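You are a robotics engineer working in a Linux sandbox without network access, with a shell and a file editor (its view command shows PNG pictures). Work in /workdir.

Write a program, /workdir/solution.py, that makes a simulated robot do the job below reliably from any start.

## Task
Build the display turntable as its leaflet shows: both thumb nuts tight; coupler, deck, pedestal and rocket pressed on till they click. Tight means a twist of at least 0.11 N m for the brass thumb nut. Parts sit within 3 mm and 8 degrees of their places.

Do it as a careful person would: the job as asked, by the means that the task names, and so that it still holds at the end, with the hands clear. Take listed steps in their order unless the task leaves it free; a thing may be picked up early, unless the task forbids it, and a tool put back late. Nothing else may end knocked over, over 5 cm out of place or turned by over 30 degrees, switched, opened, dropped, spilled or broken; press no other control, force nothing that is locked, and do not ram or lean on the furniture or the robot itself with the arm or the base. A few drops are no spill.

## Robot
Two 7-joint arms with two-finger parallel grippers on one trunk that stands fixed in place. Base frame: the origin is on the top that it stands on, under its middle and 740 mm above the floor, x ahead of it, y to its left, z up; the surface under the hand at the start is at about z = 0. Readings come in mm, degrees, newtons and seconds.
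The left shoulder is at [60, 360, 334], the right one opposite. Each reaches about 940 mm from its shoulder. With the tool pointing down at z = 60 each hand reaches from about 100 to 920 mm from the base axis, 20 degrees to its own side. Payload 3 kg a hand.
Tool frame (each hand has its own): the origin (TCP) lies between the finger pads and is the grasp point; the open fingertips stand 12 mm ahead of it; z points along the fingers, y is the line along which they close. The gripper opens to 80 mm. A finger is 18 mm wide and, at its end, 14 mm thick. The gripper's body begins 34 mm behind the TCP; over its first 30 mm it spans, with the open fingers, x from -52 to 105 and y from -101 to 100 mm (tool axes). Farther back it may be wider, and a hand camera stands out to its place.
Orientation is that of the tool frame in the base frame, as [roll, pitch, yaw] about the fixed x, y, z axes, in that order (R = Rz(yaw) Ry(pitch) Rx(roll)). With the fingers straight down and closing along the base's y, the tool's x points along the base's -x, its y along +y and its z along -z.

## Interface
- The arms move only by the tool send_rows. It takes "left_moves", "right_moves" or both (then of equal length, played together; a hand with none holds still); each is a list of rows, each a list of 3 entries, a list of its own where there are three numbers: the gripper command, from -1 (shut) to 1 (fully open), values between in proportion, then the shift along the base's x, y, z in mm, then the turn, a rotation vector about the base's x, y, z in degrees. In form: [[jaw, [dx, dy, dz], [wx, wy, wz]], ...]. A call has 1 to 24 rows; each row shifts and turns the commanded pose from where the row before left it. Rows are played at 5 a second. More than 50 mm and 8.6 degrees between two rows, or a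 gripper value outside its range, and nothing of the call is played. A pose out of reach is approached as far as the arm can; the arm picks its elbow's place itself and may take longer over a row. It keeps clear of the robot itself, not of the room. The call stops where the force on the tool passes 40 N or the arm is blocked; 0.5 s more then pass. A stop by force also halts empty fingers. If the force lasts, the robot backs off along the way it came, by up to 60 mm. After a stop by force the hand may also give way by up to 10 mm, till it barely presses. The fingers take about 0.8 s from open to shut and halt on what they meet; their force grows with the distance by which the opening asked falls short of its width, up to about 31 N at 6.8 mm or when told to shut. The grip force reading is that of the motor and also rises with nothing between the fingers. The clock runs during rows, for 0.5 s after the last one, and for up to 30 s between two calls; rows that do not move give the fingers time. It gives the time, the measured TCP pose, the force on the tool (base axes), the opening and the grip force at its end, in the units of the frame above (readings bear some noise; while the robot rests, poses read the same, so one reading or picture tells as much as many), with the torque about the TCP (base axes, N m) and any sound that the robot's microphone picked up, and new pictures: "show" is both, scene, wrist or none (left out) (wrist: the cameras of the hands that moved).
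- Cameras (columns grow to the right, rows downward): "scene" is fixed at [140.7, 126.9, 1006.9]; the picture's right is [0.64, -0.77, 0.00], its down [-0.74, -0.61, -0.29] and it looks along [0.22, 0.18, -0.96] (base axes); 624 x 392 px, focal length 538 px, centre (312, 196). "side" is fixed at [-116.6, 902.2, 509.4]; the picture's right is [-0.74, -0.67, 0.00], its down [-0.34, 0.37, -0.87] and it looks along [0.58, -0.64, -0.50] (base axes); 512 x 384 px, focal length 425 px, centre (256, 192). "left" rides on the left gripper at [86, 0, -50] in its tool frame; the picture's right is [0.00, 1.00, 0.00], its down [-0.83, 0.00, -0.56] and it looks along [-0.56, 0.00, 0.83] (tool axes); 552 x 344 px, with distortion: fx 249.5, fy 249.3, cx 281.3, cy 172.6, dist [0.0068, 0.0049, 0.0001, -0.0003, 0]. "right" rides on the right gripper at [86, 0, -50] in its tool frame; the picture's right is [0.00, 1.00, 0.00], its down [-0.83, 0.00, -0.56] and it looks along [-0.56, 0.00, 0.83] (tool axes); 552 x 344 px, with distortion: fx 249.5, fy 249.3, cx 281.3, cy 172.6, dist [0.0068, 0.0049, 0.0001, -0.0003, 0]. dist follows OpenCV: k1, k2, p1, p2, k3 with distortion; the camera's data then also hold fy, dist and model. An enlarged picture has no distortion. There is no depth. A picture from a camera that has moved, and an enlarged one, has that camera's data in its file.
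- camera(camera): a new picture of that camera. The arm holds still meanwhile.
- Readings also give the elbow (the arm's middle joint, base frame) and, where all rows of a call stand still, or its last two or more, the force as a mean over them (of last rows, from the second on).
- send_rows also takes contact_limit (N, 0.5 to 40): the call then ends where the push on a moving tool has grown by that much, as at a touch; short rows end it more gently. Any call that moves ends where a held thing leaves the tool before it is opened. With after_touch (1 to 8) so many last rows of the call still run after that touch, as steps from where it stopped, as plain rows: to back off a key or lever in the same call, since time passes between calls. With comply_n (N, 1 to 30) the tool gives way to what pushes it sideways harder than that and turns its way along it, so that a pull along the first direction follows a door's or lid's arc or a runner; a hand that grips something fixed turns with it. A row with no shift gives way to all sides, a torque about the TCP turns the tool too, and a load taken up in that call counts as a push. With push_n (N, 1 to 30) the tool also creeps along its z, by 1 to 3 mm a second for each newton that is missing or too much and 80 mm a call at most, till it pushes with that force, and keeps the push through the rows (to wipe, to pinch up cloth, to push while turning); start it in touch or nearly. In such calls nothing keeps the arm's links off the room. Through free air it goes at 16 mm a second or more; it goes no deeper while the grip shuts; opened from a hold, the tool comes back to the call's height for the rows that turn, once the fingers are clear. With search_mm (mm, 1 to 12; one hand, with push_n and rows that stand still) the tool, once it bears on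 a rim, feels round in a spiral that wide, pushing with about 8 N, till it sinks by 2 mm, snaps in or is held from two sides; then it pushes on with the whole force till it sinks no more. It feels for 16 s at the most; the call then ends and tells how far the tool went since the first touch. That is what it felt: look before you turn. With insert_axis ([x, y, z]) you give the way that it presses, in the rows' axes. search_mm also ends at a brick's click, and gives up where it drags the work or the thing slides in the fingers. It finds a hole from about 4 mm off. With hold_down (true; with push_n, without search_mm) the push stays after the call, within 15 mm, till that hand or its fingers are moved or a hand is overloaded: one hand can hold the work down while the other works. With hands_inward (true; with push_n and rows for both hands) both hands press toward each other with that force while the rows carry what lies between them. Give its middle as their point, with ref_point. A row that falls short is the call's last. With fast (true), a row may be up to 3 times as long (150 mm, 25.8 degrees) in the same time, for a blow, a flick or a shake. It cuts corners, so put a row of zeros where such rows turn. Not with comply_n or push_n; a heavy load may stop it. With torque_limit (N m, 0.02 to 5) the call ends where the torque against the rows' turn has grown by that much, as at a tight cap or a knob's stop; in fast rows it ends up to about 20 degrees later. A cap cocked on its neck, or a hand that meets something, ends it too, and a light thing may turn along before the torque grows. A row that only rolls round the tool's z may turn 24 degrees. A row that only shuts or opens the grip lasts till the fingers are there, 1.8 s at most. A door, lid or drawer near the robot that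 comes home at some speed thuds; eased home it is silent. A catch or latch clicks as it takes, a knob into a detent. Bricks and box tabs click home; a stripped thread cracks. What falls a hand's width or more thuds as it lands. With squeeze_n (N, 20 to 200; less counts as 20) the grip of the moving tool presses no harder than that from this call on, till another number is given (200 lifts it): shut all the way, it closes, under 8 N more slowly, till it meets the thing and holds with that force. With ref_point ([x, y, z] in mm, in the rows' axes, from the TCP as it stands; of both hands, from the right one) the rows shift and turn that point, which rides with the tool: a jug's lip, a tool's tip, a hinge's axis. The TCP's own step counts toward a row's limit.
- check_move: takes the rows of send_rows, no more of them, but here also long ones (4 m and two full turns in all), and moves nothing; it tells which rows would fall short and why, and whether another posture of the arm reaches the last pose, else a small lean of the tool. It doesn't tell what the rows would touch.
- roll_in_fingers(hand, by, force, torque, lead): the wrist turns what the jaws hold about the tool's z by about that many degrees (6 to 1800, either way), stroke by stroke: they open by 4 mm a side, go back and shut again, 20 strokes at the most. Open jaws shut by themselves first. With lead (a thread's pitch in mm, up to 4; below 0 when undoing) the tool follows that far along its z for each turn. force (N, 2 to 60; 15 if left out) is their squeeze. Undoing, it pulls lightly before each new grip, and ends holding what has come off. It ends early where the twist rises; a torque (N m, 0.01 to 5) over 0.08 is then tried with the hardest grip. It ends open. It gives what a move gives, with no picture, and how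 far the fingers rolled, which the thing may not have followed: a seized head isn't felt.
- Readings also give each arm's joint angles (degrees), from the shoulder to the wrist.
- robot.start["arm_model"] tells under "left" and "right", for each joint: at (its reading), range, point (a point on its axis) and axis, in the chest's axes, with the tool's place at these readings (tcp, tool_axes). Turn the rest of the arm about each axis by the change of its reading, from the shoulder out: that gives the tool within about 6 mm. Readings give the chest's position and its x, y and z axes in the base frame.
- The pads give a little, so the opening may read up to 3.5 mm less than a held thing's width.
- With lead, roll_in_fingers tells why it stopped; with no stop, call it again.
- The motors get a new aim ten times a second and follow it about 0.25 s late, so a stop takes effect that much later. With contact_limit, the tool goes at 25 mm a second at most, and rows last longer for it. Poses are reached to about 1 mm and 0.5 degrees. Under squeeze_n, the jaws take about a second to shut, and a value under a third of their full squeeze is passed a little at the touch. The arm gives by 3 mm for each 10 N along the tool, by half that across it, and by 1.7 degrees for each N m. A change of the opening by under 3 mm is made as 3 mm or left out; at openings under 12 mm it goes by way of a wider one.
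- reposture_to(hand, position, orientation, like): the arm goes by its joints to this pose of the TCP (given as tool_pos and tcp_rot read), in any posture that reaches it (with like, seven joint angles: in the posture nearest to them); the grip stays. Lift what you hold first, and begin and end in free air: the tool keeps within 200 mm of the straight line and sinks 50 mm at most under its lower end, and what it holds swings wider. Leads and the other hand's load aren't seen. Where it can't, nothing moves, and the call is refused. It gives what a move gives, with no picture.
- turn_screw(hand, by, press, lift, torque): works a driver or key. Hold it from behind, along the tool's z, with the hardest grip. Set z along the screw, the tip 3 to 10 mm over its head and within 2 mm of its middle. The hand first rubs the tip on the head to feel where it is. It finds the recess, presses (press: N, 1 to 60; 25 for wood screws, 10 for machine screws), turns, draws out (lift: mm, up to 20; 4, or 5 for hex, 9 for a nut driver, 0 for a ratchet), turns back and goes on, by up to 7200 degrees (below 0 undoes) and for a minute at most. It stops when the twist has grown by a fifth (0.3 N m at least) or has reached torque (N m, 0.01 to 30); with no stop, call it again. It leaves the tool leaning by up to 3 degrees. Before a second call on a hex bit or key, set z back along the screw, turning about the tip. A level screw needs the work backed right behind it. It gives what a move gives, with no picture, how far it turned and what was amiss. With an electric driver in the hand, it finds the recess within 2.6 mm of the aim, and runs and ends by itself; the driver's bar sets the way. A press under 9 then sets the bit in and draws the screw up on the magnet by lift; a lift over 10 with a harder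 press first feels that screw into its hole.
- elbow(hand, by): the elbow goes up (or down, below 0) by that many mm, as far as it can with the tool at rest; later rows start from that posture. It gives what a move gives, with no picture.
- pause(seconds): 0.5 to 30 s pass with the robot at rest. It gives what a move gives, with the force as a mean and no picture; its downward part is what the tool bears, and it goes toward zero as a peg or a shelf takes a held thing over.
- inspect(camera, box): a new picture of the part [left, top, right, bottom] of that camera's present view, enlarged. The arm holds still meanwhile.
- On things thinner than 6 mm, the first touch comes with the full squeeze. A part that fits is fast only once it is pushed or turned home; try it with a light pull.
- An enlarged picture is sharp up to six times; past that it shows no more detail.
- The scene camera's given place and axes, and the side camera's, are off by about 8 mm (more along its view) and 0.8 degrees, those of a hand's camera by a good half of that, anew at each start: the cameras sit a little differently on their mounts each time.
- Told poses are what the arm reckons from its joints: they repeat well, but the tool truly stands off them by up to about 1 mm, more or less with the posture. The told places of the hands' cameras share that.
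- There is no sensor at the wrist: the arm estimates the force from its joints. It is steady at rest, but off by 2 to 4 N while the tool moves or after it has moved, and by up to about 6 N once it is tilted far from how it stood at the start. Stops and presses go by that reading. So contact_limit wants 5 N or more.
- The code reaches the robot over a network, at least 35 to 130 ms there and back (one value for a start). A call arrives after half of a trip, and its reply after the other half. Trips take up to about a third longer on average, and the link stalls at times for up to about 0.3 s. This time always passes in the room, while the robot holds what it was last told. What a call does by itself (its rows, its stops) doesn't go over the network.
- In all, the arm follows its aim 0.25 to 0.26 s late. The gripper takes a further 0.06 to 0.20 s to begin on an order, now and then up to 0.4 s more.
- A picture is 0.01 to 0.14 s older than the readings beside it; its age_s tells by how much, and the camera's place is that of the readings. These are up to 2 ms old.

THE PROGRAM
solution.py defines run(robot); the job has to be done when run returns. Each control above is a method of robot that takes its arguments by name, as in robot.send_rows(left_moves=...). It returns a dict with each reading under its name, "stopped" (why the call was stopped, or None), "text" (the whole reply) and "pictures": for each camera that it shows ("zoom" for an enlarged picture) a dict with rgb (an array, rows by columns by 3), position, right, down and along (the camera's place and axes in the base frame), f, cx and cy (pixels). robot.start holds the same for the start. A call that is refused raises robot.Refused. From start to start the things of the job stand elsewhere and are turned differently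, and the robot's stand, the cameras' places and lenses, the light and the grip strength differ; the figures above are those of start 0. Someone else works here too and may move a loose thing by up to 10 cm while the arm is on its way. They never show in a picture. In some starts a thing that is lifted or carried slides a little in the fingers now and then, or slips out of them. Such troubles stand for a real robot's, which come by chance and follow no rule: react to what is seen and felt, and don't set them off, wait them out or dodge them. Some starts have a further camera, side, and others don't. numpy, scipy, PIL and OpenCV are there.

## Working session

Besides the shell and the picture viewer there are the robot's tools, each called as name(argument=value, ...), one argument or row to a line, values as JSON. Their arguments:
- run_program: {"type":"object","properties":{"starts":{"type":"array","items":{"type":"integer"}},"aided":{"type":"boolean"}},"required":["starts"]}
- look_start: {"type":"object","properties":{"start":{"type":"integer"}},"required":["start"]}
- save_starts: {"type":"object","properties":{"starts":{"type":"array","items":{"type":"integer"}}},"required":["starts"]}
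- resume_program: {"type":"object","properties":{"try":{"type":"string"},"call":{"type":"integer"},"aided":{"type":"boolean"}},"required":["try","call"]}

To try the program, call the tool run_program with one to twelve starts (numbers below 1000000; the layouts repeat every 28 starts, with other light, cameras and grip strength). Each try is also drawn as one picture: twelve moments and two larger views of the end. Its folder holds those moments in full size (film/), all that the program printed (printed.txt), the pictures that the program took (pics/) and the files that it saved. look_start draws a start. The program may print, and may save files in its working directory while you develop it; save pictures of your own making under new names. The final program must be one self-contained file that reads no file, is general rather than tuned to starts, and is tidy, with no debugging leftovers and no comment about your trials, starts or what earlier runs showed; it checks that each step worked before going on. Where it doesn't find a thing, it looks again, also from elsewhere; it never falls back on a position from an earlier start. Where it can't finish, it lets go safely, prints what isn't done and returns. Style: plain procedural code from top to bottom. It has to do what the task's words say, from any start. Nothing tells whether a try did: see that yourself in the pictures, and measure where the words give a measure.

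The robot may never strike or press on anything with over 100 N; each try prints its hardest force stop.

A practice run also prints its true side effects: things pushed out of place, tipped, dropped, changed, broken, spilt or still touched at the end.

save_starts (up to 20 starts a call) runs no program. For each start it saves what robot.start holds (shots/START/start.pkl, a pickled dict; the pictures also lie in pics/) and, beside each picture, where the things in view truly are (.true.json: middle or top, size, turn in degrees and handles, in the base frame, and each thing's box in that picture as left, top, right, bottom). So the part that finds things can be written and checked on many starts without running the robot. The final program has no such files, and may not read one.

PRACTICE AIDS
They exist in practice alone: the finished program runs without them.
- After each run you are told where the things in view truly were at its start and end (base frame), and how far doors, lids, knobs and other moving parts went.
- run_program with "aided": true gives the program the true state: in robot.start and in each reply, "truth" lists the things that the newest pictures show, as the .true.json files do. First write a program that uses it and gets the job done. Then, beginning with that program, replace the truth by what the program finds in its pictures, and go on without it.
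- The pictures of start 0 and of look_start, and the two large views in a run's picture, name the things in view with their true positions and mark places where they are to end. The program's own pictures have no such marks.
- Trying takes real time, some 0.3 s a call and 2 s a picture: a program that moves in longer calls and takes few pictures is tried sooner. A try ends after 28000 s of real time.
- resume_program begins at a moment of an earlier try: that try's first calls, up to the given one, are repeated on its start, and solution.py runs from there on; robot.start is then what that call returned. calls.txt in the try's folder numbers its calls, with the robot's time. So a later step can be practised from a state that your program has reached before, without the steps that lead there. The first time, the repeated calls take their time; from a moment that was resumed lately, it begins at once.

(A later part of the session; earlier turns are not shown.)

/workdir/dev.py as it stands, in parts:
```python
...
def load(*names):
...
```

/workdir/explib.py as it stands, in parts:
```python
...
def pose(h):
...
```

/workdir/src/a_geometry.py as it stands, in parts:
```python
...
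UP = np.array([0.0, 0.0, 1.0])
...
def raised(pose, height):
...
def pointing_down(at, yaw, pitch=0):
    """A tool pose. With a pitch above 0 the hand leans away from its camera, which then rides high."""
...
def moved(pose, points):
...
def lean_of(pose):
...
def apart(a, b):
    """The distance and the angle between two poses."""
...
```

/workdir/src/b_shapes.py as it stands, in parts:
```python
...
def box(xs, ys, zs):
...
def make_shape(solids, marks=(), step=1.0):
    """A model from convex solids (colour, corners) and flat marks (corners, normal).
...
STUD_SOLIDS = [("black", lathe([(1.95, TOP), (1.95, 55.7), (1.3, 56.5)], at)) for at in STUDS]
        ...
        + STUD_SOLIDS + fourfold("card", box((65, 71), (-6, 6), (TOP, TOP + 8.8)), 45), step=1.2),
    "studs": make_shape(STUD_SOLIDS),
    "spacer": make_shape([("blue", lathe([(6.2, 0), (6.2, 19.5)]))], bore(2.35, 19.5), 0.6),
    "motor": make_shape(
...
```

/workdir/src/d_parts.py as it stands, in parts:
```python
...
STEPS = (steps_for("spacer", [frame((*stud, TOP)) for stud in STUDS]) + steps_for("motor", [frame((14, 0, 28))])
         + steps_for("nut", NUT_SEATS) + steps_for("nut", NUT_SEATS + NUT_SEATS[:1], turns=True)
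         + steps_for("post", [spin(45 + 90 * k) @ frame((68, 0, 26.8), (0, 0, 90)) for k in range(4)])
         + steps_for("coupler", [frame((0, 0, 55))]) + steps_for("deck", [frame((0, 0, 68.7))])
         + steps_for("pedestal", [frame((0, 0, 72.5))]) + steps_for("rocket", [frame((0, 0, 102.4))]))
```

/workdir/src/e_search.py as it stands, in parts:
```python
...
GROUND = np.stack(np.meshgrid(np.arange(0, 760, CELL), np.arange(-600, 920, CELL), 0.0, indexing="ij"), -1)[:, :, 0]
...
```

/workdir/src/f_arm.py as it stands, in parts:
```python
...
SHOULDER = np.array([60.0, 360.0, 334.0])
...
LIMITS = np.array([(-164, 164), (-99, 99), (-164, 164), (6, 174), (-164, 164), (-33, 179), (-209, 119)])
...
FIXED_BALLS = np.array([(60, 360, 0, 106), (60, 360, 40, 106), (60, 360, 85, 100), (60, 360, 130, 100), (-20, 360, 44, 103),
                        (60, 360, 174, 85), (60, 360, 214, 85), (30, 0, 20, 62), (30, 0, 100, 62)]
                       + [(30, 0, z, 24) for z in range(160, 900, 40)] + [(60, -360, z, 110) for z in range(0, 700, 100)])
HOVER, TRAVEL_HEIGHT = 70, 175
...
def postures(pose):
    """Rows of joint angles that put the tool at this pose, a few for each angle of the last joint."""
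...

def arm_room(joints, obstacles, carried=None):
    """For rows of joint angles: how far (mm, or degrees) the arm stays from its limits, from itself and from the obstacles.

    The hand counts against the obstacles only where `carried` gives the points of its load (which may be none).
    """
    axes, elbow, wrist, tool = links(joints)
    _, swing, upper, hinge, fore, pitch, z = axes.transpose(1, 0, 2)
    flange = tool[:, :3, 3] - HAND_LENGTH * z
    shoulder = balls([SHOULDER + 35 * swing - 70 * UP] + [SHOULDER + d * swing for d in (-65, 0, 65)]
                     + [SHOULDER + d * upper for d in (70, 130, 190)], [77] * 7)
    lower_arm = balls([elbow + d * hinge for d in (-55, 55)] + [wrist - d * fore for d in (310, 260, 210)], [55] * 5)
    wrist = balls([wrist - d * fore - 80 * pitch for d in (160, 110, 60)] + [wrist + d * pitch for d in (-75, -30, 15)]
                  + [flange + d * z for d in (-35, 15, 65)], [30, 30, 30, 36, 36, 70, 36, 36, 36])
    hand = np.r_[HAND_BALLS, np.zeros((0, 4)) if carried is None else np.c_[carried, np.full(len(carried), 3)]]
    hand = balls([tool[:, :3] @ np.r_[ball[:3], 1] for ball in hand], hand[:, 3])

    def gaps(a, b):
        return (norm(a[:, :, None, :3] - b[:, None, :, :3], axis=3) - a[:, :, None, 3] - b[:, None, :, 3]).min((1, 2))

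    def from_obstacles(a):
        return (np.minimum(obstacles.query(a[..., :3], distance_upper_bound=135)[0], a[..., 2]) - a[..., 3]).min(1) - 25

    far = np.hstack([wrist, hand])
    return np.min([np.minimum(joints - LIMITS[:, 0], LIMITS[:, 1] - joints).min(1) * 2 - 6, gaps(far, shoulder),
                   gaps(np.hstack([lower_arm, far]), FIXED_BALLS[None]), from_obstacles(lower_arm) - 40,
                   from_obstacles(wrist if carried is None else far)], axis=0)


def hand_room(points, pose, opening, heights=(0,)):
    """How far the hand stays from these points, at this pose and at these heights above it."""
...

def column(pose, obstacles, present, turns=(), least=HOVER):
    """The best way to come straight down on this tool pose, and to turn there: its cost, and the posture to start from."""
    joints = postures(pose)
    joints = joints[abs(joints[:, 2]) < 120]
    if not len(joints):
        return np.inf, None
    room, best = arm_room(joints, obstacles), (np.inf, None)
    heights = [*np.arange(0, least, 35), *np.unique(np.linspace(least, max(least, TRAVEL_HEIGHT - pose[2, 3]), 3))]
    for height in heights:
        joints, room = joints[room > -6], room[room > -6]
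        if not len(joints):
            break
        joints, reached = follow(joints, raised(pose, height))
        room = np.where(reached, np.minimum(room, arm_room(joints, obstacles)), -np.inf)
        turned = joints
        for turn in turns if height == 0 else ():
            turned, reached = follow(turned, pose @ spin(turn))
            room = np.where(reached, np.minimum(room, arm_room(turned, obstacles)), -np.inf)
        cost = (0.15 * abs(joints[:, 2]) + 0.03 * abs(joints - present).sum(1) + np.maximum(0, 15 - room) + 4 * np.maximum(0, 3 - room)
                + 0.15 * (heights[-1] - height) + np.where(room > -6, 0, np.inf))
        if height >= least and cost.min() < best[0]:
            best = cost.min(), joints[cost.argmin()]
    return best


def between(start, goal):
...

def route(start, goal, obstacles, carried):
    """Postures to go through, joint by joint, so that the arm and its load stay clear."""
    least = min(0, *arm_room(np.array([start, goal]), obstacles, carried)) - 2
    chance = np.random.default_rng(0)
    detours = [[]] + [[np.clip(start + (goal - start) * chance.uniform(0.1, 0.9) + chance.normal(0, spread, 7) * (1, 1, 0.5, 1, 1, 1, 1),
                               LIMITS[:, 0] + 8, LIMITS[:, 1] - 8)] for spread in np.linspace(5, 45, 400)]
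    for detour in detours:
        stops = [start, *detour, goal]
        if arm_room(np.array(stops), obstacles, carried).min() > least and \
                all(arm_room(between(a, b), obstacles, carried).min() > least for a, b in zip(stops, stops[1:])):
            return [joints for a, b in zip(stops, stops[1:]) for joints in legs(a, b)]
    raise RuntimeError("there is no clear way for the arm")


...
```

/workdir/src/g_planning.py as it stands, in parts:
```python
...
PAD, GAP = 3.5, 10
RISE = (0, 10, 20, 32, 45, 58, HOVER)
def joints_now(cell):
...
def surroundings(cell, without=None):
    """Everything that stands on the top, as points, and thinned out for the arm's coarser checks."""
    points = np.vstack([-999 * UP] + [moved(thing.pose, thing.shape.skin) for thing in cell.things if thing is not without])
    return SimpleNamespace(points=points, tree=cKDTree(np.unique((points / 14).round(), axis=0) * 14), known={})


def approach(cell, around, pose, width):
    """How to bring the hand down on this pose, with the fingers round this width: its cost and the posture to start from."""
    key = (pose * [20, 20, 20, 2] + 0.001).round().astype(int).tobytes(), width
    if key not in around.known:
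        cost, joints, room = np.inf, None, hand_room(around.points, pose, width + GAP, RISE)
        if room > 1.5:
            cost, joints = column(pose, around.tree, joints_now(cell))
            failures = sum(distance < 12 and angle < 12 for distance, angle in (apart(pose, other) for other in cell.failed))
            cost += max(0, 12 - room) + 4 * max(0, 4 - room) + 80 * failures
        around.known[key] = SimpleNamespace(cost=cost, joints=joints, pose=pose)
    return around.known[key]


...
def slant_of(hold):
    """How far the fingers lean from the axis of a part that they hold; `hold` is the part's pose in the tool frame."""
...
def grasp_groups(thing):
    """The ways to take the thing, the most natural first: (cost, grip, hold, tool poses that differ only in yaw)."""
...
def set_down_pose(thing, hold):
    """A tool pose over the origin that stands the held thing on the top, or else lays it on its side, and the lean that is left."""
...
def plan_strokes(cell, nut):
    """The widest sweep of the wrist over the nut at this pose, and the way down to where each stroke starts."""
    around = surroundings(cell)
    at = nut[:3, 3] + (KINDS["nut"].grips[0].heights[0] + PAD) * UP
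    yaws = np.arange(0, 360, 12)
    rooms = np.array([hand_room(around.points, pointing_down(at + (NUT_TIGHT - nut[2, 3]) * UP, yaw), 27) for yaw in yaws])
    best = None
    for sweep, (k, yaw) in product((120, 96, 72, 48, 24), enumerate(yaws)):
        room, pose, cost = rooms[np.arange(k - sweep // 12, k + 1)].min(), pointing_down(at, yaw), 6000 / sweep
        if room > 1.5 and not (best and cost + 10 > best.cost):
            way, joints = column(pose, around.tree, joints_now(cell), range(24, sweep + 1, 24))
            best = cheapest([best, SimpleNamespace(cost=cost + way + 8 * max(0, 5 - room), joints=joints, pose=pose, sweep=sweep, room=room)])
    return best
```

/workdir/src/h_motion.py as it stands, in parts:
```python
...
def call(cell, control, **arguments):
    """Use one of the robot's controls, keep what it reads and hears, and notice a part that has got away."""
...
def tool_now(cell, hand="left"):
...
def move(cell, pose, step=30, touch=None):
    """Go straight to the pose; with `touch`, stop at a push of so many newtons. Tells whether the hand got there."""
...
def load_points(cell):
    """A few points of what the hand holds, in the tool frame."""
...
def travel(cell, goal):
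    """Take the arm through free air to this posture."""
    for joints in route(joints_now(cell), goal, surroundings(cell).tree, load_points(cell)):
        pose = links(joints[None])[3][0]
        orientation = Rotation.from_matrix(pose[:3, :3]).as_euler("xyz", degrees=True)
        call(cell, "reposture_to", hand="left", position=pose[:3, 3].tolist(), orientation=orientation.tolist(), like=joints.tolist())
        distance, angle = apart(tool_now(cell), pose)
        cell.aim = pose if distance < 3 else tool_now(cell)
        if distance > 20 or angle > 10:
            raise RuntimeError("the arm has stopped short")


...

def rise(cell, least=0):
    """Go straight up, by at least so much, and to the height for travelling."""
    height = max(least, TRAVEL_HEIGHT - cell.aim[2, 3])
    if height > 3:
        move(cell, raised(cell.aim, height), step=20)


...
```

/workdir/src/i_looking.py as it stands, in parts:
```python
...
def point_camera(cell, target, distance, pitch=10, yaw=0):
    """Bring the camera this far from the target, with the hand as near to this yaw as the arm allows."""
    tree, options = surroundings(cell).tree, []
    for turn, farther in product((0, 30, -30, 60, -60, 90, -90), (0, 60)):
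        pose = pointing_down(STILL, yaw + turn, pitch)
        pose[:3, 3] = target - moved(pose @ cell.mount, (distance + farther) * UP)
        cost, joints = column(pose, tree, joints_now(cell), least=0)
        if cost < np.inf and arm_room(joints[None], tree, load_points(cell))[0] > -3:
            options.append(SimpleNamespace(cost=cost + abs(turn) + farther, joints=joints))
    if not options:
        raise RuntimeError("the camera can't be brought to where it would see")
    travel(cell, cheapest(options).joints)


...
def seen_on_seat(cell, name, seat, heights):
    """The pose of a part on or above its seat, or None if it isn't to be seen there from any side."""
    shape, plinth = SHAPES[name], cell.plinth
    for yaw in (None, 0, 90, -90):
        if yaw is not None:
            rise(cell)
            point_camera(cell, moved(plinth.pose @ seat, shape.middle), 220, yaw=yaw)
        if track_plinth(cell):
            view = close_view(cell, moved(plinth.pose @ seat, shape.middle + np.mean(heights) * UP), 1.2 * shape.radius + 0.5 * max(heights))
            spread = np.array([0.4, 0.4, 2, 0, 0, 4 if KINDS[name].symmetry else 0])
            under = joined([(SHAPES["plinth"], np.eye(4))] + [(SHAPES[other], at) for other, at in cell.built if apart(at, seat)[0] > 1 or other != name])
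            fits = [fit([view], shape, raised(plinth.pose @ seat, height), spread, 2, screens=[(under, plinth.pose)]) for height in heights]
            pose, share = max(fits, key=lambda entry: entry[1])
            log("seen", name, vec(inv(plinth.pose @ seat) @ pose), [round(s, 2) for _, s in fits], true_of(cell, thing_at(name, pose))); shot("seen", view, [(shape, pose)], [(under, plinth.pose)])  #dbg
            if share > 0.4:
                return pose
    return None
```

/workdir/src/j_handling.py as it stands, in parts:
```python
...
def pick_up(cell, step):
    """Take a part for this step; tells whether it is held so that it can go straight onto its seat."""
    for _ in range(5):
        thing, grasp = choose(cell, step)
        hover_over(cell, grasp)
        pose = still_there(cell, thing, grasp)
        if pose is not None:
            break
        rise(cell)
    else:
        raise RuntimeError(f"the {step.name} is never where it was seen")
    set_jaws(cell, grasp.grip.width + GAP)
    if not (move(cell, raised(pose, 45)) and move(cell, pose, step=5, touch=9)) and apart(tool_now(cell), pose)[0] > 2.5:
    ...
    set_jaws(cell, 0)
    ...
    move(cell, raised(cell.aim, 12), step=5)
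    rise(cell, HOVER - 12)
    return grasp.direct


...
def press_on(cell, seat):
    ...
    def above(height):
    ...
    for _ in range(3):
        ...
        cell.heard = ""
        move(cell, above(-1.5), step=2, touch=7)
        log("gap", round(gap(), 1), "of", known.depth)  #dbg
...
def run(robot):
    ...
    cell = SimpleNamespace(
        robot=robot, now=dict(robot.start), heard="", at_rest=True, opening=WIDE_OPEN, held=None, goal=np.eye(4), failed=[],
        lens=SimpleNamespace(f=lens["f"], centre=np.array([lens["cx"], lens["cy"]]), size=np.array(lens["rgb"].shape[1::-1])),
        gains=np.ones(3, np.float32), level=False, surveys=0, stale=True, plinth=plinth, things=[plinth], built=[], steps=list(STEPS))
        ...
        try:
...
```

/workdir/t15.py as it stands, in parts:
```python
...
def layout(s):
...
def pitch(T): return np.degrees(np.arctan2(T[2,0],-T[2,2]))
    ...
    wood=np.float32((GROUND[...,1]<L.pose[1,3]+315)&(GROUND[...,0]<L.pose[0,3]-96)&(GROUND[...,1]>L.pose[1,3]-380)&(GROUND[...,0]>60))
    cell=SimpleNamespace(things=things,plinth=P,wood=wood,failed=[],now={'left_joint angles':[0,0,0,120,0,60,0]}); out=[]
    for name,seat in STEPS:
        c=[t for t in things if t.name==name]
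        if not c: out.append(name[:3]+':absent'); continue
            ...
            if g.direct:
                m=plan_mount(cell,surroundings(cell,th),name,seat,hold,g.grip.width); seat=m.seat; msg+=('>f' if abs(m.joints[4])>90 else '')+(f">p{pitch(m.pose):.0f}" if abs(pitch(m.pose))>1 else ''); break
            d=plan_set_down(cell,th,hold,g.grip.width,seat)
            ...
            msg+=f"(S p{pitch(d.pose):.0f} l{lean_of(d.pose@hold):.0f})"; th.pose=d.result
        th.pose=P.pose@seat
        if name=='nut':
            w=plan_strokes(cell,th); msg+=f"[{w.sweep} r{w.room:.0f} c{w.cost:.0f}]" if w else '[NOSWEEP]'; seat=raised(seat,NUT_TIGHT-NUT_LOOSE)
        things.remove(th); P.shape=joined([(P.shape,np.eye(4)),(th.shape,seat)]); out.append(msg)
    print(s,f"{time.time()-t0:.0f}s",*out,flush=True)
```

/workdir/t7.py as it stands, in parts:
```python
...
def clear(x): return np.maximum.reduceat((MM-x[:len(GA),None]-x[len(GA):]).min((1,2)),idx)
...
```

```bash
cd /workdir && export OMP_NUM_THREADS=1 OPENBLAS_NUM_THREADS=1 && python - <<'EOF'
import re
def sub(f,a,b,n=1):
    s=open(f).read(); assert s.count(a)>=1,(f,a); open(f,'w').write(s.replace(a,b) if n==0 else s.replace(a,b,n))
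sub('src/b_shapes.py','    "studs": make_shape(STUD_SOLIDS),\n','')
f='src/f_arm.py'
sub(f,'''def arm_room(joints, obstacles, carried=None):
    """For rows of joint angles: how far (mm, or degrees) the arm stays from its limits, from itself and from the obstacles.

    The hand counts against the obstacles only where `carried` gives the points of its load (which may be none).
    """''','''def arm_room(joints, around, travelling=False, carried=None):
    """For rows of joint angles: how far (mm, or degrees) the arm stays from its limits, from itself and from what is around.

    The robot wants more room when it is travelling by its joints. The hand counts against the things
    around only where `carried` gives the points of its load (which may be none).
    """''')
sub(f,'obstacles.query(','around.tree.query(')
sub(f,'''    return np.min([np.minimum(joints - LIMITS[:, 0], LIMITS[:, 1] - joints).min(1) * 2 - 6, gaps(far, shoulder),
                   gaps(np.hstack([lower_arm, far]), FIXED_BALLS[None]), from_obstacles(lower_arm) - 40,
                   from_obstacles(wrist if carried is None else far)], axis=0)''',
'''    return np.min([np.minimum(joints - LIMITS[:, 0], LIMITS[:, 1] - joints).min(1) * 2 - 6 - 6 * travelling,
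                   gaps(far, shoulder) - 25 * travelling, gaps(np.hstack([lower_arm, far]), FIXED_BALLS[None]) - 7 * travelling,
                   from_obstacles(lower_arm) - 40, from_obstacles(wrist if carried is None else far),
                   abs(joints[:, None] - around.refused).max(2).min(1) - 20 * travelling], axis=0)''')
sub(f,'def column(pose, obstacles, present, turns=(), least=HOVER):','def column(pose, around, turns=(), least=HOVER):')
sub(f,'arm_room(joints, obstacles), (np.inf, None)','arm_room(joints, around), (np.inf, None)')
sub(f,'np.minimum(room, arm_room(joints, obstacles))','np.minimum(room, arm_room(joints, around))')
sub(f,'arm_room(turned, obstacles)','arm_room(turned, around)')
sub(f,'''        cost = (0.15 * abs(joints[:, 2]) + 0.03 * abs(joints - present).sum(1) + np.maximum(0, 15 - room) + 4 * np.maximum(0, 3 - room)
                + 0.15 * (heights[-1] - height) + np.where(room > -6, 0, np.inf))
        if height >= least and cost.min() < best[0]:
            best = cost.min(), joints[cost.argmin()]
''','''        if height >= least:
            left = np.minimum(room, arm_room(joints, around, travelling=True))
            cost = (0.15 * abs(joints[:, 2]) + 0.03 * abs(joints - around.joints).sum(1) + 0.15 * (heights[-1] - height)
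                    + np.maximum(0, 15 - left) + 4 * np.maximum(0, 3 - left) + np.where(left > -6, 0, np.inf))
            best = (cost.min(), joints[cost.argmin()]) if cost.min() < best[0] else best
''')
sub(f,'''def route(start, goal, obstacles, carried):
    """Postures to go through, joint by joint, so that the arm and its load stay clear."""
    least = min(0, *arm_room(np.array([start, goal]), obstacles, carried)) - 2
    chance = np.random.default_rng(0)''','''def route(goal, around, carried):
    """Postures to go through, joint by joint, so that the arm and its load stay clear."""
    def room(joints):
        return arm_room(np.array(joints), around, True, carried).min()

    start, chance = around.joints, np.random.default_rng(len(around.refused))
    least = min(0, room([start, goal])) - 2''')
sub(f,'''        if arm_room(np.array(stops), obstacles, carried).min() > least and \\
                all(arm_room(between(a, b), obstacles, carried).min() > least for a, b in zip(stops, stops[1:])):''',
'''        if room(stops) > least and all(room(between(a, b)) > least for a, b in zip(stops, stops[1:])):''')
f='src/g_planning.py'
sub(f,'''    """Everything that stands on the top, as points, and thinned out for the arm's coarser checks."""
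    points = np.vstack([-999 * UP] + [moved(thing.pose, thing.shape.skin) for thing in cell.things if thing is not without])
    return SimpleNamespace(points=points, tree=cKDTree(np.unique((points / 14).round(), axis=0) * 14), known={})''',
'''    """Everything that stands on the top, as points. For the arm's checks they are thinned out, and tall things get a wide berth."""
    points = np.vstack([-999 * UP] + [moved(thing.pose, thing.shape.skin) for thing in cell.things if thing is not without])
    coarse = np.vstack([points] + [points[points[:, 2] > 120] + shift for shift in box((-25,), (-30, 30), (20,))])
    return SimpleNamespace(points=points, tree=cKDTree(np.unique((coarse / 14).round(), axis=0) * 14), known={},
                           joints=joints_now(cell), refused=np.array(cell.refused))''')
sub(f,'column(pose, around.tree, joints_now(cell))','column(pose, around)')
sub(f,'column(pose, around.tree, joints_now(cell), range','column(pose, around, range')
f='src/h_motion.py'
sub(f,'''    for joints in route(joints_now(cell), goal, surroundings(cell).tree, load_points(cell)):
''','''    for joints in route(goal, surroundings(cell), load_points(cell)):
''')
sub(f,'''        call(cell, "reposture_to", hand="left", position=pose[:3, 3].tolist(), orientation=orientation.tolist(), like=joints.tolist())
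        distance, angle = apart(tool_now(cell), pose)
        cell.aim = pose if distance < 3 else tool_now(cell)
''','''        cell.refused.append(joints)  # it stays on this list unless the robot accepts it
        call(cell, "reposture_to", hand="left", position=pose[:3, 3].tolist(), orientation=orientation.tolist(), like=joints.tolist())
        cell.refused.pop()
        distance, angle = apart(tool_now(cell), pose)
        cell.aim, cell.ceiling = pose if distance < 3 else tool_now(cell), pose[2, 3]
''')
sub(f,'''def rise(cell, least=0):
    """Go straight up, by at least so much, and to the height for travelling."""
    height = max(least, TRAVEL_HEIGHT - cell.aim[2, 3])
    if height > 3:
        move(cell, raised(cell.aim, height), step=20)''','''def rise(cell):
    """Go straight up to the height at which the hand came."""
    if cell.aim[2, 3] < cell.ceiling - 3:
        move(cell, raised(cell.aim, cell.ceiling - cell.aim[2, 3]), step=20)''')
f='src/i_looking.py'
sub(f,'tree, options = surroundings(cell).tree, []','around, options = surroundings(cell), []')
sub(f,'column(pose, tree, joints_now(cell), least=0)','column(pose, around, least=0)')
sub(f,'arm_room(joints[None], tree, load_points(cell))[0] > -3','arm_room(joints[None], around, True, load_points(cell))[0] > -3')
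f='src/j_handling.py'
sub(f,'rise(cell, HOVER - 12)','rise(cell)')
sub(f,'move(cell, above(-1.5), step=2, touch=7)','move(cell, above(-1.5), step=1, touch=7)')
sub(f,'goal=np.eye(4), failed=[],','goal=np.eye(4), failed=[],\n        refused=[np.full(7, 999)], ceiling=0,')
s=open('t15.py').read()
s=s.replace("failed=[],now","failed=[],refused=[np.full(7,999)],now").replace("    for name,seat in STEPS:\n","    for name,seat in [(q.name,q.seat) for q in STEPS if not q.turns]:\n").replace("plan_strokes(cell,th)","plan_strokes(cell,th.pose)")
s=s.replace("        th.pose=P.pose@seat\n","        th.pose=P.pose@seat; things.remove(th)\n").replace("things.remove(th); P.shape=joined","P.shape=joined")
s=s.replace("""msg+=('>f' if abs(m.joints[4])>90 else '')+""","""msg+=(f'>f{m.cost:.0f}' if abs(m.joints[4])>90 else '')+""")
s=s.replace("""c{w.cost:.0f}]" if""","""c{w.cost:.0f}{'f'*int(abs(w.joints[4])>90)}]" if""")
s=s.replace("""print(s,f"{time.time()-t0:.0f}s",""","""print(s,f"{time.time()-t0:.0f}s r{norm(P.pose[:2,3]-SHOULDER[:2]):.0f}",""")
open('t15.py','w').write(s)
EOF
./build.sh && python lint.py | tail -3; (python t15.py $(seq 0 2 27) > o1.txt 2>&1 &) ; timeout 570 python t15.py $(seq 1 2 27) > o2.txt 2>&1; sort -n o1.txt o2.txt
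```

```text
1549 solution.py
unused local m true_of
unused: ['NUT_LOOSE', '_os', 'run']
long lines: 16
0 76s r289 spa:34 spa:53>f49 mot:85p5f>p5 nut:34[96 r4 c93] nut:119>f85[96 r4 c151f] pos:25 pos:40p-5>p-5 pos:52>f49 pos:100p5>f58>p5 cou:67p50(S p50 l0):98p-30>p-30 dec:70 ped:93 roc:6(S p-0 l95):92p35>p-60
1 89s r286 spa:36 spa:87p55(S p55 l0):51>f47 mot:100f>f65 nut:NOGRASP@129,459[96 r4 c95] nut:84>f81[96 r4 c147f] pos:55f pos:33 pos:68p-10>f32>p-10 pos:NOGRASP@211,479 cou:82 dec:88p30>p30 ped:40p30(S p30 l0):90 roc:103p40>p-62
2 109s r224 spa:66>f47 spa:112p40>p40 mot:90p-10f>f30>p-10 nut:97>f82[96 r4 c146f] nut:59>f56[96 r4 c146f] pos:62p-5>f47>p-5 pos:58p10>f28>p10 pos:99p10>f70>p10 pos:132p-5>f93>p-5 cou:79p60(S p60 l0):91>f86 dec:100p30>p30 ped:8(S p-0 l0):101p30>p30 roc:93p35>p-60
3 42s r296 spa:61f spa:68>f51 mot:177p-20f>f37>p-20 nut:33[96 r4 c91] nut:92>f87[96 r4 c151f] pos:54 pos:34 pos:91p-10f>f25>p-10 pos:88p20>p20 cou:92f dec:74 ped:67 roc:NOGRASP@573,-50
4 85s r274 spa:42 spa:80f>f47 mot:85p-5f>f46>p-5 nut:41[96 r4 c106] nut:83>f80[96 r4 c148f] pos:45p10>p10 pos:46p5>p5 pos:63p-10>f33>p-10 pos:36p-20(S p-20 l0):57>f49 cou:72p50(S p50 l0):95p-30>p-30 dec:82p30>p30 ped:103p30>p30 roc:131p40>p-62
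5 68s r332 spa:99p30(S p30 l0):53 spa:48 mot:66f nut:43f[120 r3 c74] nut:36[120 r3 c93] pos:46f pos:48p5>p5 pos:54>f50 pos:59p5>p5 cou:75p55(S p55 l0):34 dec:48 ped:40 roc:104p45>p-57
6 55s r341 spa:12 spa:83p40(S p40 l0):32 mot:62p5f>p5 nut:22[96 r4 c73] nut:42[96 r4 c93] pos:36p5>p5 pos:71p-20>p-20 pos:59>f53 pos:25 cou:69p50(S p50 l0):23 dec:38 ped:87 roc:106p45>p-57
7 43s r332 spa:16 spa:34 mot:58f nut:18[120 r3 c74] nut:33[120 r3 c93] pos:32 pos:40p5>p5 pos:70p20>p20 pos:76p10>p10 cou:72p50(S p50 l0):34 dec:33 ped:51 roc:109p40>p-62
8 42s r325 spa:21 spa:42 mot:54f nut:15[96 r4 c79] nut:76f[96 r4 c99] pos:45p-5>p-5 pos:33 pos:67>f49 pos:122p55(S p55 l0):43 cou:65f dec:36 ped:41 roc:19p5(S p5 l102):115p40f>p-62
9 101s r238 spa:54>f49 spa:100p35>p35 mot:87f>f52 nut:88>f84[96 r4 c151f] nut:96f>f58[96 r4 c140f] pos:148p-15f>f38>p-15 pos:63p20>p20 pos:129p15>f68>p15 pos:124p-5f>f63>p-5 cou:95p30>p30 dec:62p40(S p40 l0):95p30>p30 ped:99p30>p30 roc:110p35>p-60
10 63s r338 spa:17 spa:34 mot:75p45(S p45 l0):60f nut:39f[120 r3 c70] nut:33[120 r3 c94] pos:14 pos:54p5f>p5 pos:63p5>f43>p5 pos:76p10f>p10 cou:72p50(S p50 l0):61 dec:28 ped:53 roc:NOGRASP@634,-134
11 96s r283 spa:67 spa:80f>f46 mot:66>f50 nut:97p-20(S p55 l15):84[96 r5 c127] nut:82>f80[96 r5 c145f] pos:35p-25(S p-25 l0):68p-10>f41>p-10 pos:22 pos:56 pos:90p10f>f36>p10 cou:71p50(S p50 l0):94p-30>p-30 dec:84 ped:91 roc:51
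12 52s r295 spa:37 spa:58>f47 mot:67>f61 nut:34[96 r4 c94] nut:86>f83[96 r4 c150f] pos:35p5>p5 pos:52f pos:64p5>f44>p5 pos:85p10>f43>p10 cou:45 dec:58p40(S p40 l0):74 ped:53 roc:103p40>p-62
13 48s r338 spa:52f spa:36 mot:57f nut:9[120 r3 c70] nut:31[120 r3 c94] pos:10 pos:22 pos:101p-5f>f48>p-5 pos:112p-5f>p-5 cou:68p50(S p50 l0):71 dec:28 ped:36 roc:6(S p-0 l102):101p40>p-62
14 37s r335 spa:14 spa:36 mot:74p-5f>p-5 nut:17[96 r4 c75] nut:NOGRASP@330,310[96 r4 c94] pos:54f pos:38p5>p5 pos:133p-10f>p-10 pos:61p5>p5 cou:63p40(S p40 l0):72 dec:32 ped:39 roc:123p40f>p-62
15 61s r302 spa:62>f57 spa:30 mot:73f nut:NOGRASP@159,265[NOSWEEP] nut:37[96 r4 c89] pos:62 pos:56>f49 pos:39p5>p5 pos:47 cou:78p55(S p55 l0):55 dec:59 ped:46p30(S p30 l0):64 roc:141p40>p-62
```

```bash
cd /workdir && export OMP_NUM_THREADS=1 OPENBLAS_NUM_THREADS=1 && sleep 200; sort -n o1.txt o2.txt | awk '$1>15'; cat > t20.py <<'EOF'
from t18 import *
import t15
print([(s,tuple(int(v) for v in t15.layout(s)[1].pose[:2,3])) for s in range(28)])
around=SimpleNamespace(tree=cKDTree([[0,0,-999]]),refused=np.full((1,7),999))
for z in (45,64,100,134,175):
    print('z',z)
    for r in (200,220,240,250,260,270,280,300):
        Q=np.vstack([postures(pointing_down((60+r,360,z),yaw)) for yaw in (0,91,182,273)])
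        out=''
        for nm,m in (('n',abs(Q[:,4])<90),('f',abs(Q[:,4])>=90)):
            q=Q[m&(abs(Q[:,2])<120)]
            if len(q): a=arm_room(q,around); b=arm_room(q,around,True); out+=f' {nm} {a.max():.0f}/{b.max():.0f} {q[b.argmax()][:6]}'
        print(' ',r,out)
EOF
python t20.py; grep -B2 -m2 "TROUBLE" runs/033_start56/log.txt | cut -c1-260;  grep -B2 -m1 "TROUBLE" runs/033_start6[12]/log.txt | cut -c1-260; python -c "
import pickle
print({k:[j['range'] for j in v['joints']] if 'joints' in v else v.keys() for k,v in pickle.load(open('shots/0/start.pkl','rb'))['arm_model'].items() if k=='left'})"
```

```text
16 62s r338 spa:44f spa:68 mot:68p40(S p40 l0):99p10f>p10 nut:14[120 r3 c70] nut:40[120 r3 c94] pos:13 pos:21 pos:58p5>f43>p5 pos:45p5>p5 cou:70p50(S p50 l0):64 dec:28 ped:12(S p-0 l0):36 roc:17(S p-0 l102):101p40>p-62
18 55s r332 spa:17 spa:35p30(S p30 l0):34 mot:74p45(S p45 l0):41 nut:20[120 r3 c74] nut:67f[120 r3 c93] pos:45f pos:31 pos:112p-5f>f49>p-5 pos:42 cou:69p50(S p50 l0):34 dec:45 ped:86 roc:138p40f>p-62
20 35s r326 spa:17 spa:40 mot:55f nut:NOGRASP@389,296[96 r4 c77] nut:39[96 r4 c109] pos:72p-10>p-10 pos:27 pos:54>f50 pos:42 cou:79p60(S p60 l0):31 dec:48 ped:46 roc:107p45>p-57
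22 33s r326 spa:NOGRASP@501,212 spa:71f mot:60f nut:18[96 r4 c77] nut:39[96 r4 c98] pos:NOGRASP@160,313 pos:26 pos:76p-10>f34>p-10 pos:40 cou:31 dec:52 ped:42 roc:123p45f>p-57
24 39s r338 spa:28 spa:33 mot:65p35(S p35 l0):20 nut:10[120 r3 c70] nut:86p45(S p45 l0):74f[120 r3 c94] pos:13 pos:37 pos:60p5>f43>p5 pos:56 cou:56f dec:28 ped:35 roc:4(S p-0 l102):104p40f>p-62
26 40s r332 spa:16 spa:49 mot:70p5f>p5 nut:14[120 r3 c74] nut:34[120 r3 c93] pos:36p5>p5 pos:33 pos:83p15>f30>p15 pos:35 cou:65p45(S p45 l0):34 dec:42 ped:39 roc:5(S p-0 l102):101p40>p-62
[(0, (332, 261)), (1, (346, 360)), (2, (279, 314)), (3, (339, 262)), (4, (314, 257)), (5, (290, 120)), (6, (300, 118)), (7, (290, 120)), (8, (314, 158)), (9, (290, 420)), (10, (340, 170)), (11, (264, 164)), (12, (333, 473)), (13, (340, 170)), (14, (292, 118)), (15, (232, 112)), (16, (340, 170)), (17, (312, 452)), (18, (290, 120)), (19, (340, 370)), (20, (320, 164)), (21, (340, 170)), (22, (339, 192)), (23, (340, 170)), (24, (340, 170)), (25, (344, 468)), (26, (290, 120)), (27, (290, 120))]
z 45
  200  f 19/13 [ -5.  13.  16. 161. 150.  -7.]
  220  n -1/-15 [-58.  33.  71. 171.  85. -31.] f 26/20 [   9.   15.  -20.  158. -147.   -9.]
  240  n -0/-6 [ 63.  11. -40. 171.  86.   7.] f 32/26 [-13.  17.  24. 155. 144. -12.]
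  250  n 2/-4 [ 79.  16. -55. 170.  86.  13.] f 34/28 [-15.  18.  25. 153. 144. -13.]
  260  n 5/-1 [ 83.  19. -59. 169.  86.  16.] f 32/26 [-16.  19.  25. 151. 145. -14.]
  270  n 7/1 [ 78.  18. -55. 168.  82.  15.] f 30/24 [-16.  20.  25. 149. 146. -15.]
  280  n 10/4 [ 83.  22. -60. 166.  83.  20.] f 28/22 [-16.  21.  25. 147. 147. -16.]
  300  n 17/11 [ 90.  34. -67. 163.  86.  31.] f 24/18 [  17.   23.  -24.  143. -149.  -18.]
z 64
  200  f 18/12 [  23.   10.  -34.  162. -151.  -11.]
  220  f 25/19 [-25.  12.  35. 159. 148. -13.]
  240  f 29/23 [  26.   14.  -36.  155. -146.  -15.]
  250  n -3/-26 [-73. -23.  99. 173.  82.  23.] f 27/21 [-26.  16.  35. 154. 147. -16.]
  260  n -0/-18 [105.  25. -80. 171.  81.  25.] f 26/20 [-25.  17.  34. 151. 148. -17.]
  270  n 3/-9 [-77. -27. 102. 170.  81.  27.] f 24/18 [-24.  18.  32. 149. 149. -18.]
  280  n 6/0 [101.  30. -77. 168.  81.  29.] f 22/16 [  23.   19.  -31.  147. -149.  -19.]
  300  n 13/7 [ 98.  34. -76. 165.  81.  33.] f 18/12 [-22.  21.  29. 143. 151. -21.]
z 100
  200  f 17/0 [  76.    7.  -85.  162. -157.  -19.]
  220  f 19/13 [-65.  10.  75. 159. 151. -21.]
  240  f 17/11 [  54.   11.  -62.  155. -152.  -22.]
  250  f 15/9 [-49.  12.  58. 153. 153. -22.]
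  260  n -6/-31 [-58. -53.  88. 173.  83.  53.] f 14/8 [-44.  13.  52. 151. 154. -23.]
  270  n -1/-22 [-61. -50.  88. 172.  81.  50.] f 13/7 [  41.   13.  -48.  149. -155.  -24.]
  280  n 2/-13 [-63. -48.  88. 170.  79.  49.] f 11/5 [-38.  14.  45. 147. 155. -24.]
  300  n 8/2 [112.  42. -91. 167.  75.  44.] f 8/2 [-33.  16.  39. 143. 156. -26.]
z 134
  200  f 8/2 [ -67.  -12.   58.  162. -156.  -26.]
  220  f 6/0 [-101.   11.  109.  159.  157.  -27.]
  240  f 5/-1 [-86.  10.  93. 155. 158. -28.]
  250  f 4/-2 [  78.   10.  -85.  153. -159.  -28.]
  260  n -8/-32 [124.  89. -92. 174.  88.  89.] f 3/-3 [-71.  10.  77. 151. 159. -28.]
  270  n -2/-23 [-58. -78.  85. 172.  84.  79.] f 2/-4 [  63.   10.  -70.  149. -160.  -29.]
  280  n 0/-15 [-59. -66.  82. 171.  79.  68.] f 1/-5 [-57.  11.  63. 147. 160. -29.]
  300  n 6/-0 [ 120.   47. -102.  168.   68.   51.] f -1/-7 [  45.   12.  -51.  143. -161.  -31.]
z 175
  200 
  220 
  240 
  250 
  260  n -5/-25 [ 123.   91. -103.  173.   77.   92.]
  270  n -2/-17 [ 123.   82. -105.  171.   74.   84.]
  280  n 1/-9 [-56. -68.  72. 170.  69.  72.]
  300  n 7/-0 [ 125.   54. -112.  168.   61.   60.]
   off aim [ 0.1   0.03 -0.1 ] [-0.05  0.02  0.3 ] True
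mount [300.06 247.34  44.52 154.35 -92.6    0.  ] [-27.  11.  59. 150. 157. -26.  -9.] 38
TROUBLE reposture_to was refused: it found no way there; nothing moved
--
   off aim [ 0.19  0.07 -0.2 ] [ 0.16 -0.13  0.2 ] True
mount [300.06 247.34  44.52 165.12 -71.66   0.  ] [-27.  12.  60. 150. 156. -26.   7.] 38
TROUBLE reposture_to was refused: it found no way there; nothing moved
runs/033_start61/log.txt-stock ['coupler:0.51', 'deck:0.68', 'leaflet:1.00', 'motor:0.49', 'nut:0.45', 'nut:0.66', 'pedestal:0.53', 'plinth:1.00', 'post:0.37', 'post:0.40', 'post:0.45', 'post:0.49', 'rack:0.53', 'rocket:0.56', 'spacer:0.53', 'spacer:0.57']
runs/033_start61/log.txt-plan (80, False, array([ 216.02,  262.7 ,   22.37,  -73.99, -128.16,  -23.33]), array([ 96., -50., -63., 168., -42.,  89.,  19.])) spacer [215.02 264.44   9.75] lean 0 yaw -0 sure 0.57 
runs/033_start61/log.txt:TROUBLE reposture_to was refused: it found no way there; nothing moved
--
runs/033_start62/log.txt-   off aim [0.1 0.  0. ] [-0.71  0.36 -0.3 ] True
runs/033_start62/log.txt-mount [298.88  74.95  43.25 126.56 122.92  -5.53] [ 48. -15.   1. 163.   8.  28. -49.] 21
runs/033_start62/log.txt:TROUBLE reposture_to was refused: it found no way there; nothing moved
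{'left': dict_keys(['at', 'range', 'point', 'axis', 'slides', 'tcp', 'tool_axes'])}
```

```bash
cd /workdir && for s in 56 61 62; do echo == $s; grep -B9 -m1 "TROUBLE" runs/033_start$s/log.txt | grep -v "off aim" | cut -c1-250; done; python -c "
import pickle
print(pickle.load(open('shots/0/start.pkl','rb'))['arm_model']['left']['range'])"; tail -3 runs/033_start56/calls.txt | cut -c1-300; ps aux | grep t15 | head -3
```

```text
== 56
  #74 t106.6 r112 send10{'contact_limit': 9} [468.4, 549.7, 19.3] [179.9, 0.0, -165.1] F[-2.2, -0.7, 2.9] w22.3 g0.0 
  #75 t107.5 r112 send1 [468.4, 549.7, 19.3] [179.9, 0.0, -165.1] F[-2.1, -0.6, 3.0] w11.1 g28.2 
  #76 t108.7 r113 send3 [468.1, 549.7, 30.7] [179.9, 0.1, -165.1] F[-0.4, -0.1, -2.5] w10.9 g28.1 
  #77 t111.0 r115 send8 [468.1, 549.9, 175.3] [179.9, 0.0, -165.1] F[0.8, -0.1, -1.6] w10.9 g28.1 
mount [300.06 247.34  44.52 154.35 -92.6    0.  ] [-27.  11.  59. 150. 157. -26.  -9.] 38
TROUBLE reposture_to was refused: it found no way there; nothing moved
== 61
new coupler [197.94 377.72  12.75] lean 0 yaw 41 sure 0.51 T[200.0, 377.0, 13.0] y-140.0 t0 d2.2
new motor [128.23 144.4   17.35] lean 0 yaw -246 sure 0.49 T[130.0, 144.0, 18.0] y114.0 t0 d1.8
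new post [437.24 114.48  20.51] lean 0 yaw -11 sure 0.49 T[438.0, 113.0, 21.0] y-11.0 t0 d1.7
new nut [292.42 398.83   6.35] lean 0 yaw 0 sure 0.45 T[293.0, 397.0, 7.0] y43.0 t0 d1.9
new post [429.18 301.89  20.51] lean 0 yaw 44 sure 0.45 T[430.0, 299.0, 21.0] y45.0 t0 d3.0
new post [270.21 274.96  20.51] lean 0 yaw 5 sure 0.40 T[271.0, 274.0, 21.0] y3.0 t0 d1.2
new post [386.18 287.97  20.51] lean 0 yaw -219 sure 0.37 T[387.0, 286.0, 21.0] y141.0 t0 d2.1
stock ['coupler:0.51', 'deck:0.68', 'leaflet:1.00', 'motor:0.49', 'nut:0.45', 'nut:0.66', 'pedestal:0.53', 'plinth:1.00', 'post:0.37', 'post:0.40', 'post:0.45', 'post:0.49', 'rack:0.53', 'rocket:0.56', 'spacer:0.53', 'spacer:0.57']
plan (80, False, array([ 216.02,  262.7 ,   22.37,  -73.99, -128.16,  -23.33]), array([ 96., -50., -63., 168., -42.,  89.,  19.])) spacer [215.02 264.44   9.75] lean 0 yaw -0 sure 0.57 
TROUBLE reposture_to was refused: it found no way there; nothing moved
== 62
  #131 t186.8 r198 send10{'contact_limit': 9} [231.7, 260.8, 14.5] [180.0, 4.9, 92.0] F[0.4, 4.1, 1.5] w36.8 g0.0 
  #132 t187.9 r199 send1 [231.7, 261.0, 14.6] [180.0, 4.9, 92.1] F[0.6, 4.5, 1.7] w27.0 g35.9 
  #133 t189.1 r200 send3 [231.2, 260.8, 27.1] [179.9, 4.9, 92.1] F[0.1, 3.5, -0.1] w27.0 g36.1 
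  #134 t191.4 r203 send8 [230.8, 261.7, 174.7] [180.0, 4.9, 92.1] F[-0.4, 2.4, -3.5] w27.0 g36.0 
mount [298.88  74.95  43.25 126.56 122.92  -5.53] [ 48. -15.   1. 163.   8.  28. -49.] 21
TROUBLE reposture_to was refused: it found no way there; nothing moved
[[-164.0, 164.0], [-99.0, 99.0], [-164.0, 164.0], [6.0, 174.0], [-164.0, 164.0], [-33.0, 179.0], [-209.0, 119.0]]
264 383.7 s send_rows
265 384.9 s send_rows
266 387.0 s send_rows
agent     6228  0.0  0.0   4320  2648 ?        S    22:29   0:00 grep t15
```

```bash
cd /workdir && export OMP_NUM_THREADS=1 OPENBLAS_NUM_THREADS=1
cat > t21.py <<'EOF'
import t15
from t15 import *
np.set_printoptions(precision=0)
def mk(s):
    things,P=layout(s); L=[t for t in things if t.name=='leaflet'][0]
    wood=np.float32((GROUND[...,1]<L.pose[1,3]+315)&(GROUND[...,0]<L.pose[0,3]-96)&(GROUND[...,1]>L.pose[1,3]-380)&(GROUND[...,0]>60))
    return SimpleNamespace(things=things,plinth=P,wood=wood,failed=[],refused=[np.full(7,999)],now={'left_joint angles':[0,0,0,120,0,60,0]})
if __name__=='__main__':
  for a in sys.argv[1:]:
    s,name,x,y=a.split(','); cell=mk(int(s)); th=min((t for t in cell.things if t.name==name),key=lambda t:norm(t.pose[:2,3]-(float(x),float(y))))
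    print('==',a,'lean',lean_of(th.pose).round(),'axis yaw',np.degrees(np.arctan2(th.pose[1,2],th.pose[0,2])).round(),'near',[(t.name,int(cKDTree(moved(t.pose,t.shape.skin)).query(moved(th.pose,th.shape.skin))[0].min())) for t in cell.things if t is not th and cKDTree(moved(t.pose,t.shape.skin)).query(moved(th.pose,th.shape.skin))[0].min()<60])
    ar=surroundings(cell,th); out=[]; n=0
    for cost,place,hold,poses in grasp_groups(th):
        st=set_down_pose(th,hold)
        for p in poses:
            n+=1; hr=hand_room(ar.points,p,place.width+GAP,RISE); Q=postures(p); Q=Q[abs(Q[:,2])<120]
            r0=arm_room(Q,ar).max() if len(Q) else -99
            if hr>1.5 and r0>-6:
                rs=[]
                for h in (45,70,100):
                    Q2=postures(raised(p,h)); Q2=Q2[abs(Q2[:,2])<120]; rs+=[arm_room(Q2,ar).max(),arm_room(Q2,ar,True).max()] if len(Q2) else [-99,-99]
            else: rs=[-99]*6
            out.append((min(r0,hr-7.5,rs[1]),hr,r0,*rs,pitch(p),np.degrees(np.arctan2(-p[0,1],p[1,1])),slant_of(hold),st.rest if st else -1,st.left if st else -1))
    print(n,'cands; score hand arm0 (h45 h70 h100 x loose/strict) pitch yaw slant rest left'); 
    for o in sorted(out,key=lambda o:(-o[0],-min(o[1]-7.5,o[2])))[:4]: print(np.array(o))
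EOF
timeout 550 python t21.py 1,nut,129,459 1,post,211,479 3,rocket,573,-50 10,rocket,634,-134 14,nut,330,310 20,nut,389,296 15,nut,159,265 22,spacer,501,212 22,post,160,313
```

```text
== 1,nut,129,459 lean 0.0 axis yaw 0.0 near []
384 cands; score hand arm0 (h45 h70 h100 x loose/strict) pitch yaw slant rest left
[-11.  12.  -6.  -4. -11.  -1.  -8.  -1.  -8.  50. 106.  50.   0.   0.]
[-99.  12.  -6. -99. -99. -99. -99. -99. -99.  50. 106.  50.   0.   0.]
[-99.   1.  -7. -99. -99. -99. -99. -99. -99.  50.  91.  50.   0.   0.]
[-99.   2.  -7. -99. -99. -99. -99. -99. -99.  50.  91.  50.   0.   0.]
== 1,post,211,479 lean 0.0 axis yaw 0.0 near [('plinth', 45)]
208 cands; score hand arm0 (h45 h70 h100 x loose/strict) pitch yaw slant rest left
[   4.   12.   20.   16.   10.   14.    0.   14.   -3.   -0. -136.    0.    0.    0.]
[   4.   12.   19.   16.   10.   14.   -5.   12.   -2.   -0. -136.    0.    0.    0.]
[   4.   12.   26.   21.   15.   17.   11.    6.   -0.   -5. -136.    5.    0.    0.]
[   4.   12.   19.   15.    9.   14.   -9.   10.   -0.   -0. -136.    0.    0.    0.]
== 3,rocket,573,-50 lean 102.0 axis yaw 139.0 near [('leaflet', 58)]
188 cands; score hand arm0 (h45 h70 h100 x loose/strict) pitch yaw slant rest left
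[-99.   0.  19. -99. -99. -99. -99. -99. -99.  -0. 139. 102. 102.   0.]
[-99.   0.  19. -99. -99. -99. -99. -99. -99.  -0. -41. 102. 102.   0.]
[-99.   0.  19. -99. -99. -99. -99. -99. -99.  -0. 139. 102. 102.   0.]
[-99.   0.  19. -99. -99. -99. -99. -99. -99.  -0. 139. 102. 102.   0.]
== 10,rocket,634,-134 lean 102.0 axis yaw 169.0 near []
188 cands; score hand arm0 (h45 h70 h100 x loose/strict) pitch yaw slant rest left
[-99.   0.  -4. -99. -99. -99. -99. -99. -99.  -0. 169. 102. 102.   0.]
[-99.   0.  -4. -99. -99. -99. -99. -99. -99.  -0. -11. 102. 102.   0.]
[-99.   0.  -4. -99. -99. -99. -99. -99. -99.  -0. 169. 102. 102.   0.]
[-99.   0.  -4. -99. -99. -99. -99. -99. -99.  -0. 169. 102. 102.   0.]
== 14,nut,330,310 lean 90.0 axis yaw 90.0 near [('motor', 51), ('post', 55), ('post', 46), ('rack', 3)]
120 cands; score hand arm0 (h45 h70 h100 x loose/strict) pitch yaw slant rest left
[-99.   0.  40. -99. -99. -99. -99. -99. -99.  -0.  90.  90.  90.   0.]
[-99.   0.  40. -99. -99. -99. -99. -99. -99.  -0. -90.  90.  90.   0.]
[-99.   0.  39. -99. -99. -99. -99. -99. -99.  -0.  90.  90.  90.   0.]
[-99.   0.  40. -99. -99. -99. -99. -99. -99.  -0.  90.  90.  90.   0.]
== 20,nut,389,296 lean 90.0 axis yaw -175.0 near [('plinth', 35), ('nut', 54), ('rack', 10)]
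120 cands; score hand arm0 (h45 h70 h100 x loose/strict) pitch yaw slant rest left
[ -99.    0.   28.  -99.  -99.  -99.  -99.  -99.  -99.   -0. -175.   90.   90.    0.]
[-99.   0.  30. -99. -99. -99. -99. -99. -99.  -0.   5.  90.  90.   0.]
[ -99.    0.   28.  -99.  -99.  -99.  -99.  -99.  -99.   -0. -175.   90.   90.    0.]
[ -99.    0.   30.  -99.  -99.  -99.  -99.  -99.  -99.   -0. -175.   90.   90.    0.]
== 15,nut,159,265 lean 0.0 axis yaw 0.0 near [('plinth', 59), ('motor', 55), ('coupler', 57)]
384 cands; score hand arm0 (h45 h70 h100 x loose/strict) pitch yaw slant rest left
[-10.   4.  -6.  -3. -10.  -5. -11. -99. -99.  30. -94.  30.   0.   0.]
[-10.   5.  -6.  -3. -10.  -5. -11. -99. -99.  30. -94.  30.   0.   0.]
[-10.   7.  -5.  -3. -10.  -6. -12. -99. -99.  30. -94.  30.   0.   0.]
[-99.   1.  -6. -99. -99. -99. -99. -99. -99.  35.  -4.  35.   0.   0.]
== 22,spacer,501,212 lean 0.0 axis yaw 0.0 near [('post', 31), ('post', 18), ('nut', 57), ('leaflet', 31)]
456 cands; score hand arm0 (h45 h70 h100 x loose/strict) pitch yaw slant rest left
[-99.   1.  40. -99. -99. -99. -99. -99. -99.  -0. -33.   0.   0.   0.]
[-99.   1.  41. -99. -99. -99. -99. -99. -99.  -0. -33.   0.   0.   0.]
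[ -99.    0.   54.  -99.  -99.  -99.  -99.  -99.  -99.   30. -138.   30.    0.    0.]
[-99.   0.  40. -99. -99. -99. -99. -99. -99.  -0. -48.   0.   0.   0.]
== 22,post,160,313 lean 0.0 axis yaw 0.0 near []
208 cands; score hand arm0 (h45 h70 h100 x loose/strict) pitch yaw slant rest left
[-99.  10.  -8. -99. -99. -99. -99. -99. -99.  60.  -2.  60.   0.   0.]
[-99.  12. -11. -99. -99. -99. -99. -99. -99.  55.  -2.  55.   0.   0.]
[-99.  12. -11. -99. -99. -99. -99. -99. -99.  55.  -2.  55.   0.   0.]
[-99.  10. -12. -99. -99. -99. -99. -99. -99. -30. 178.  30.   0.   0.]
```

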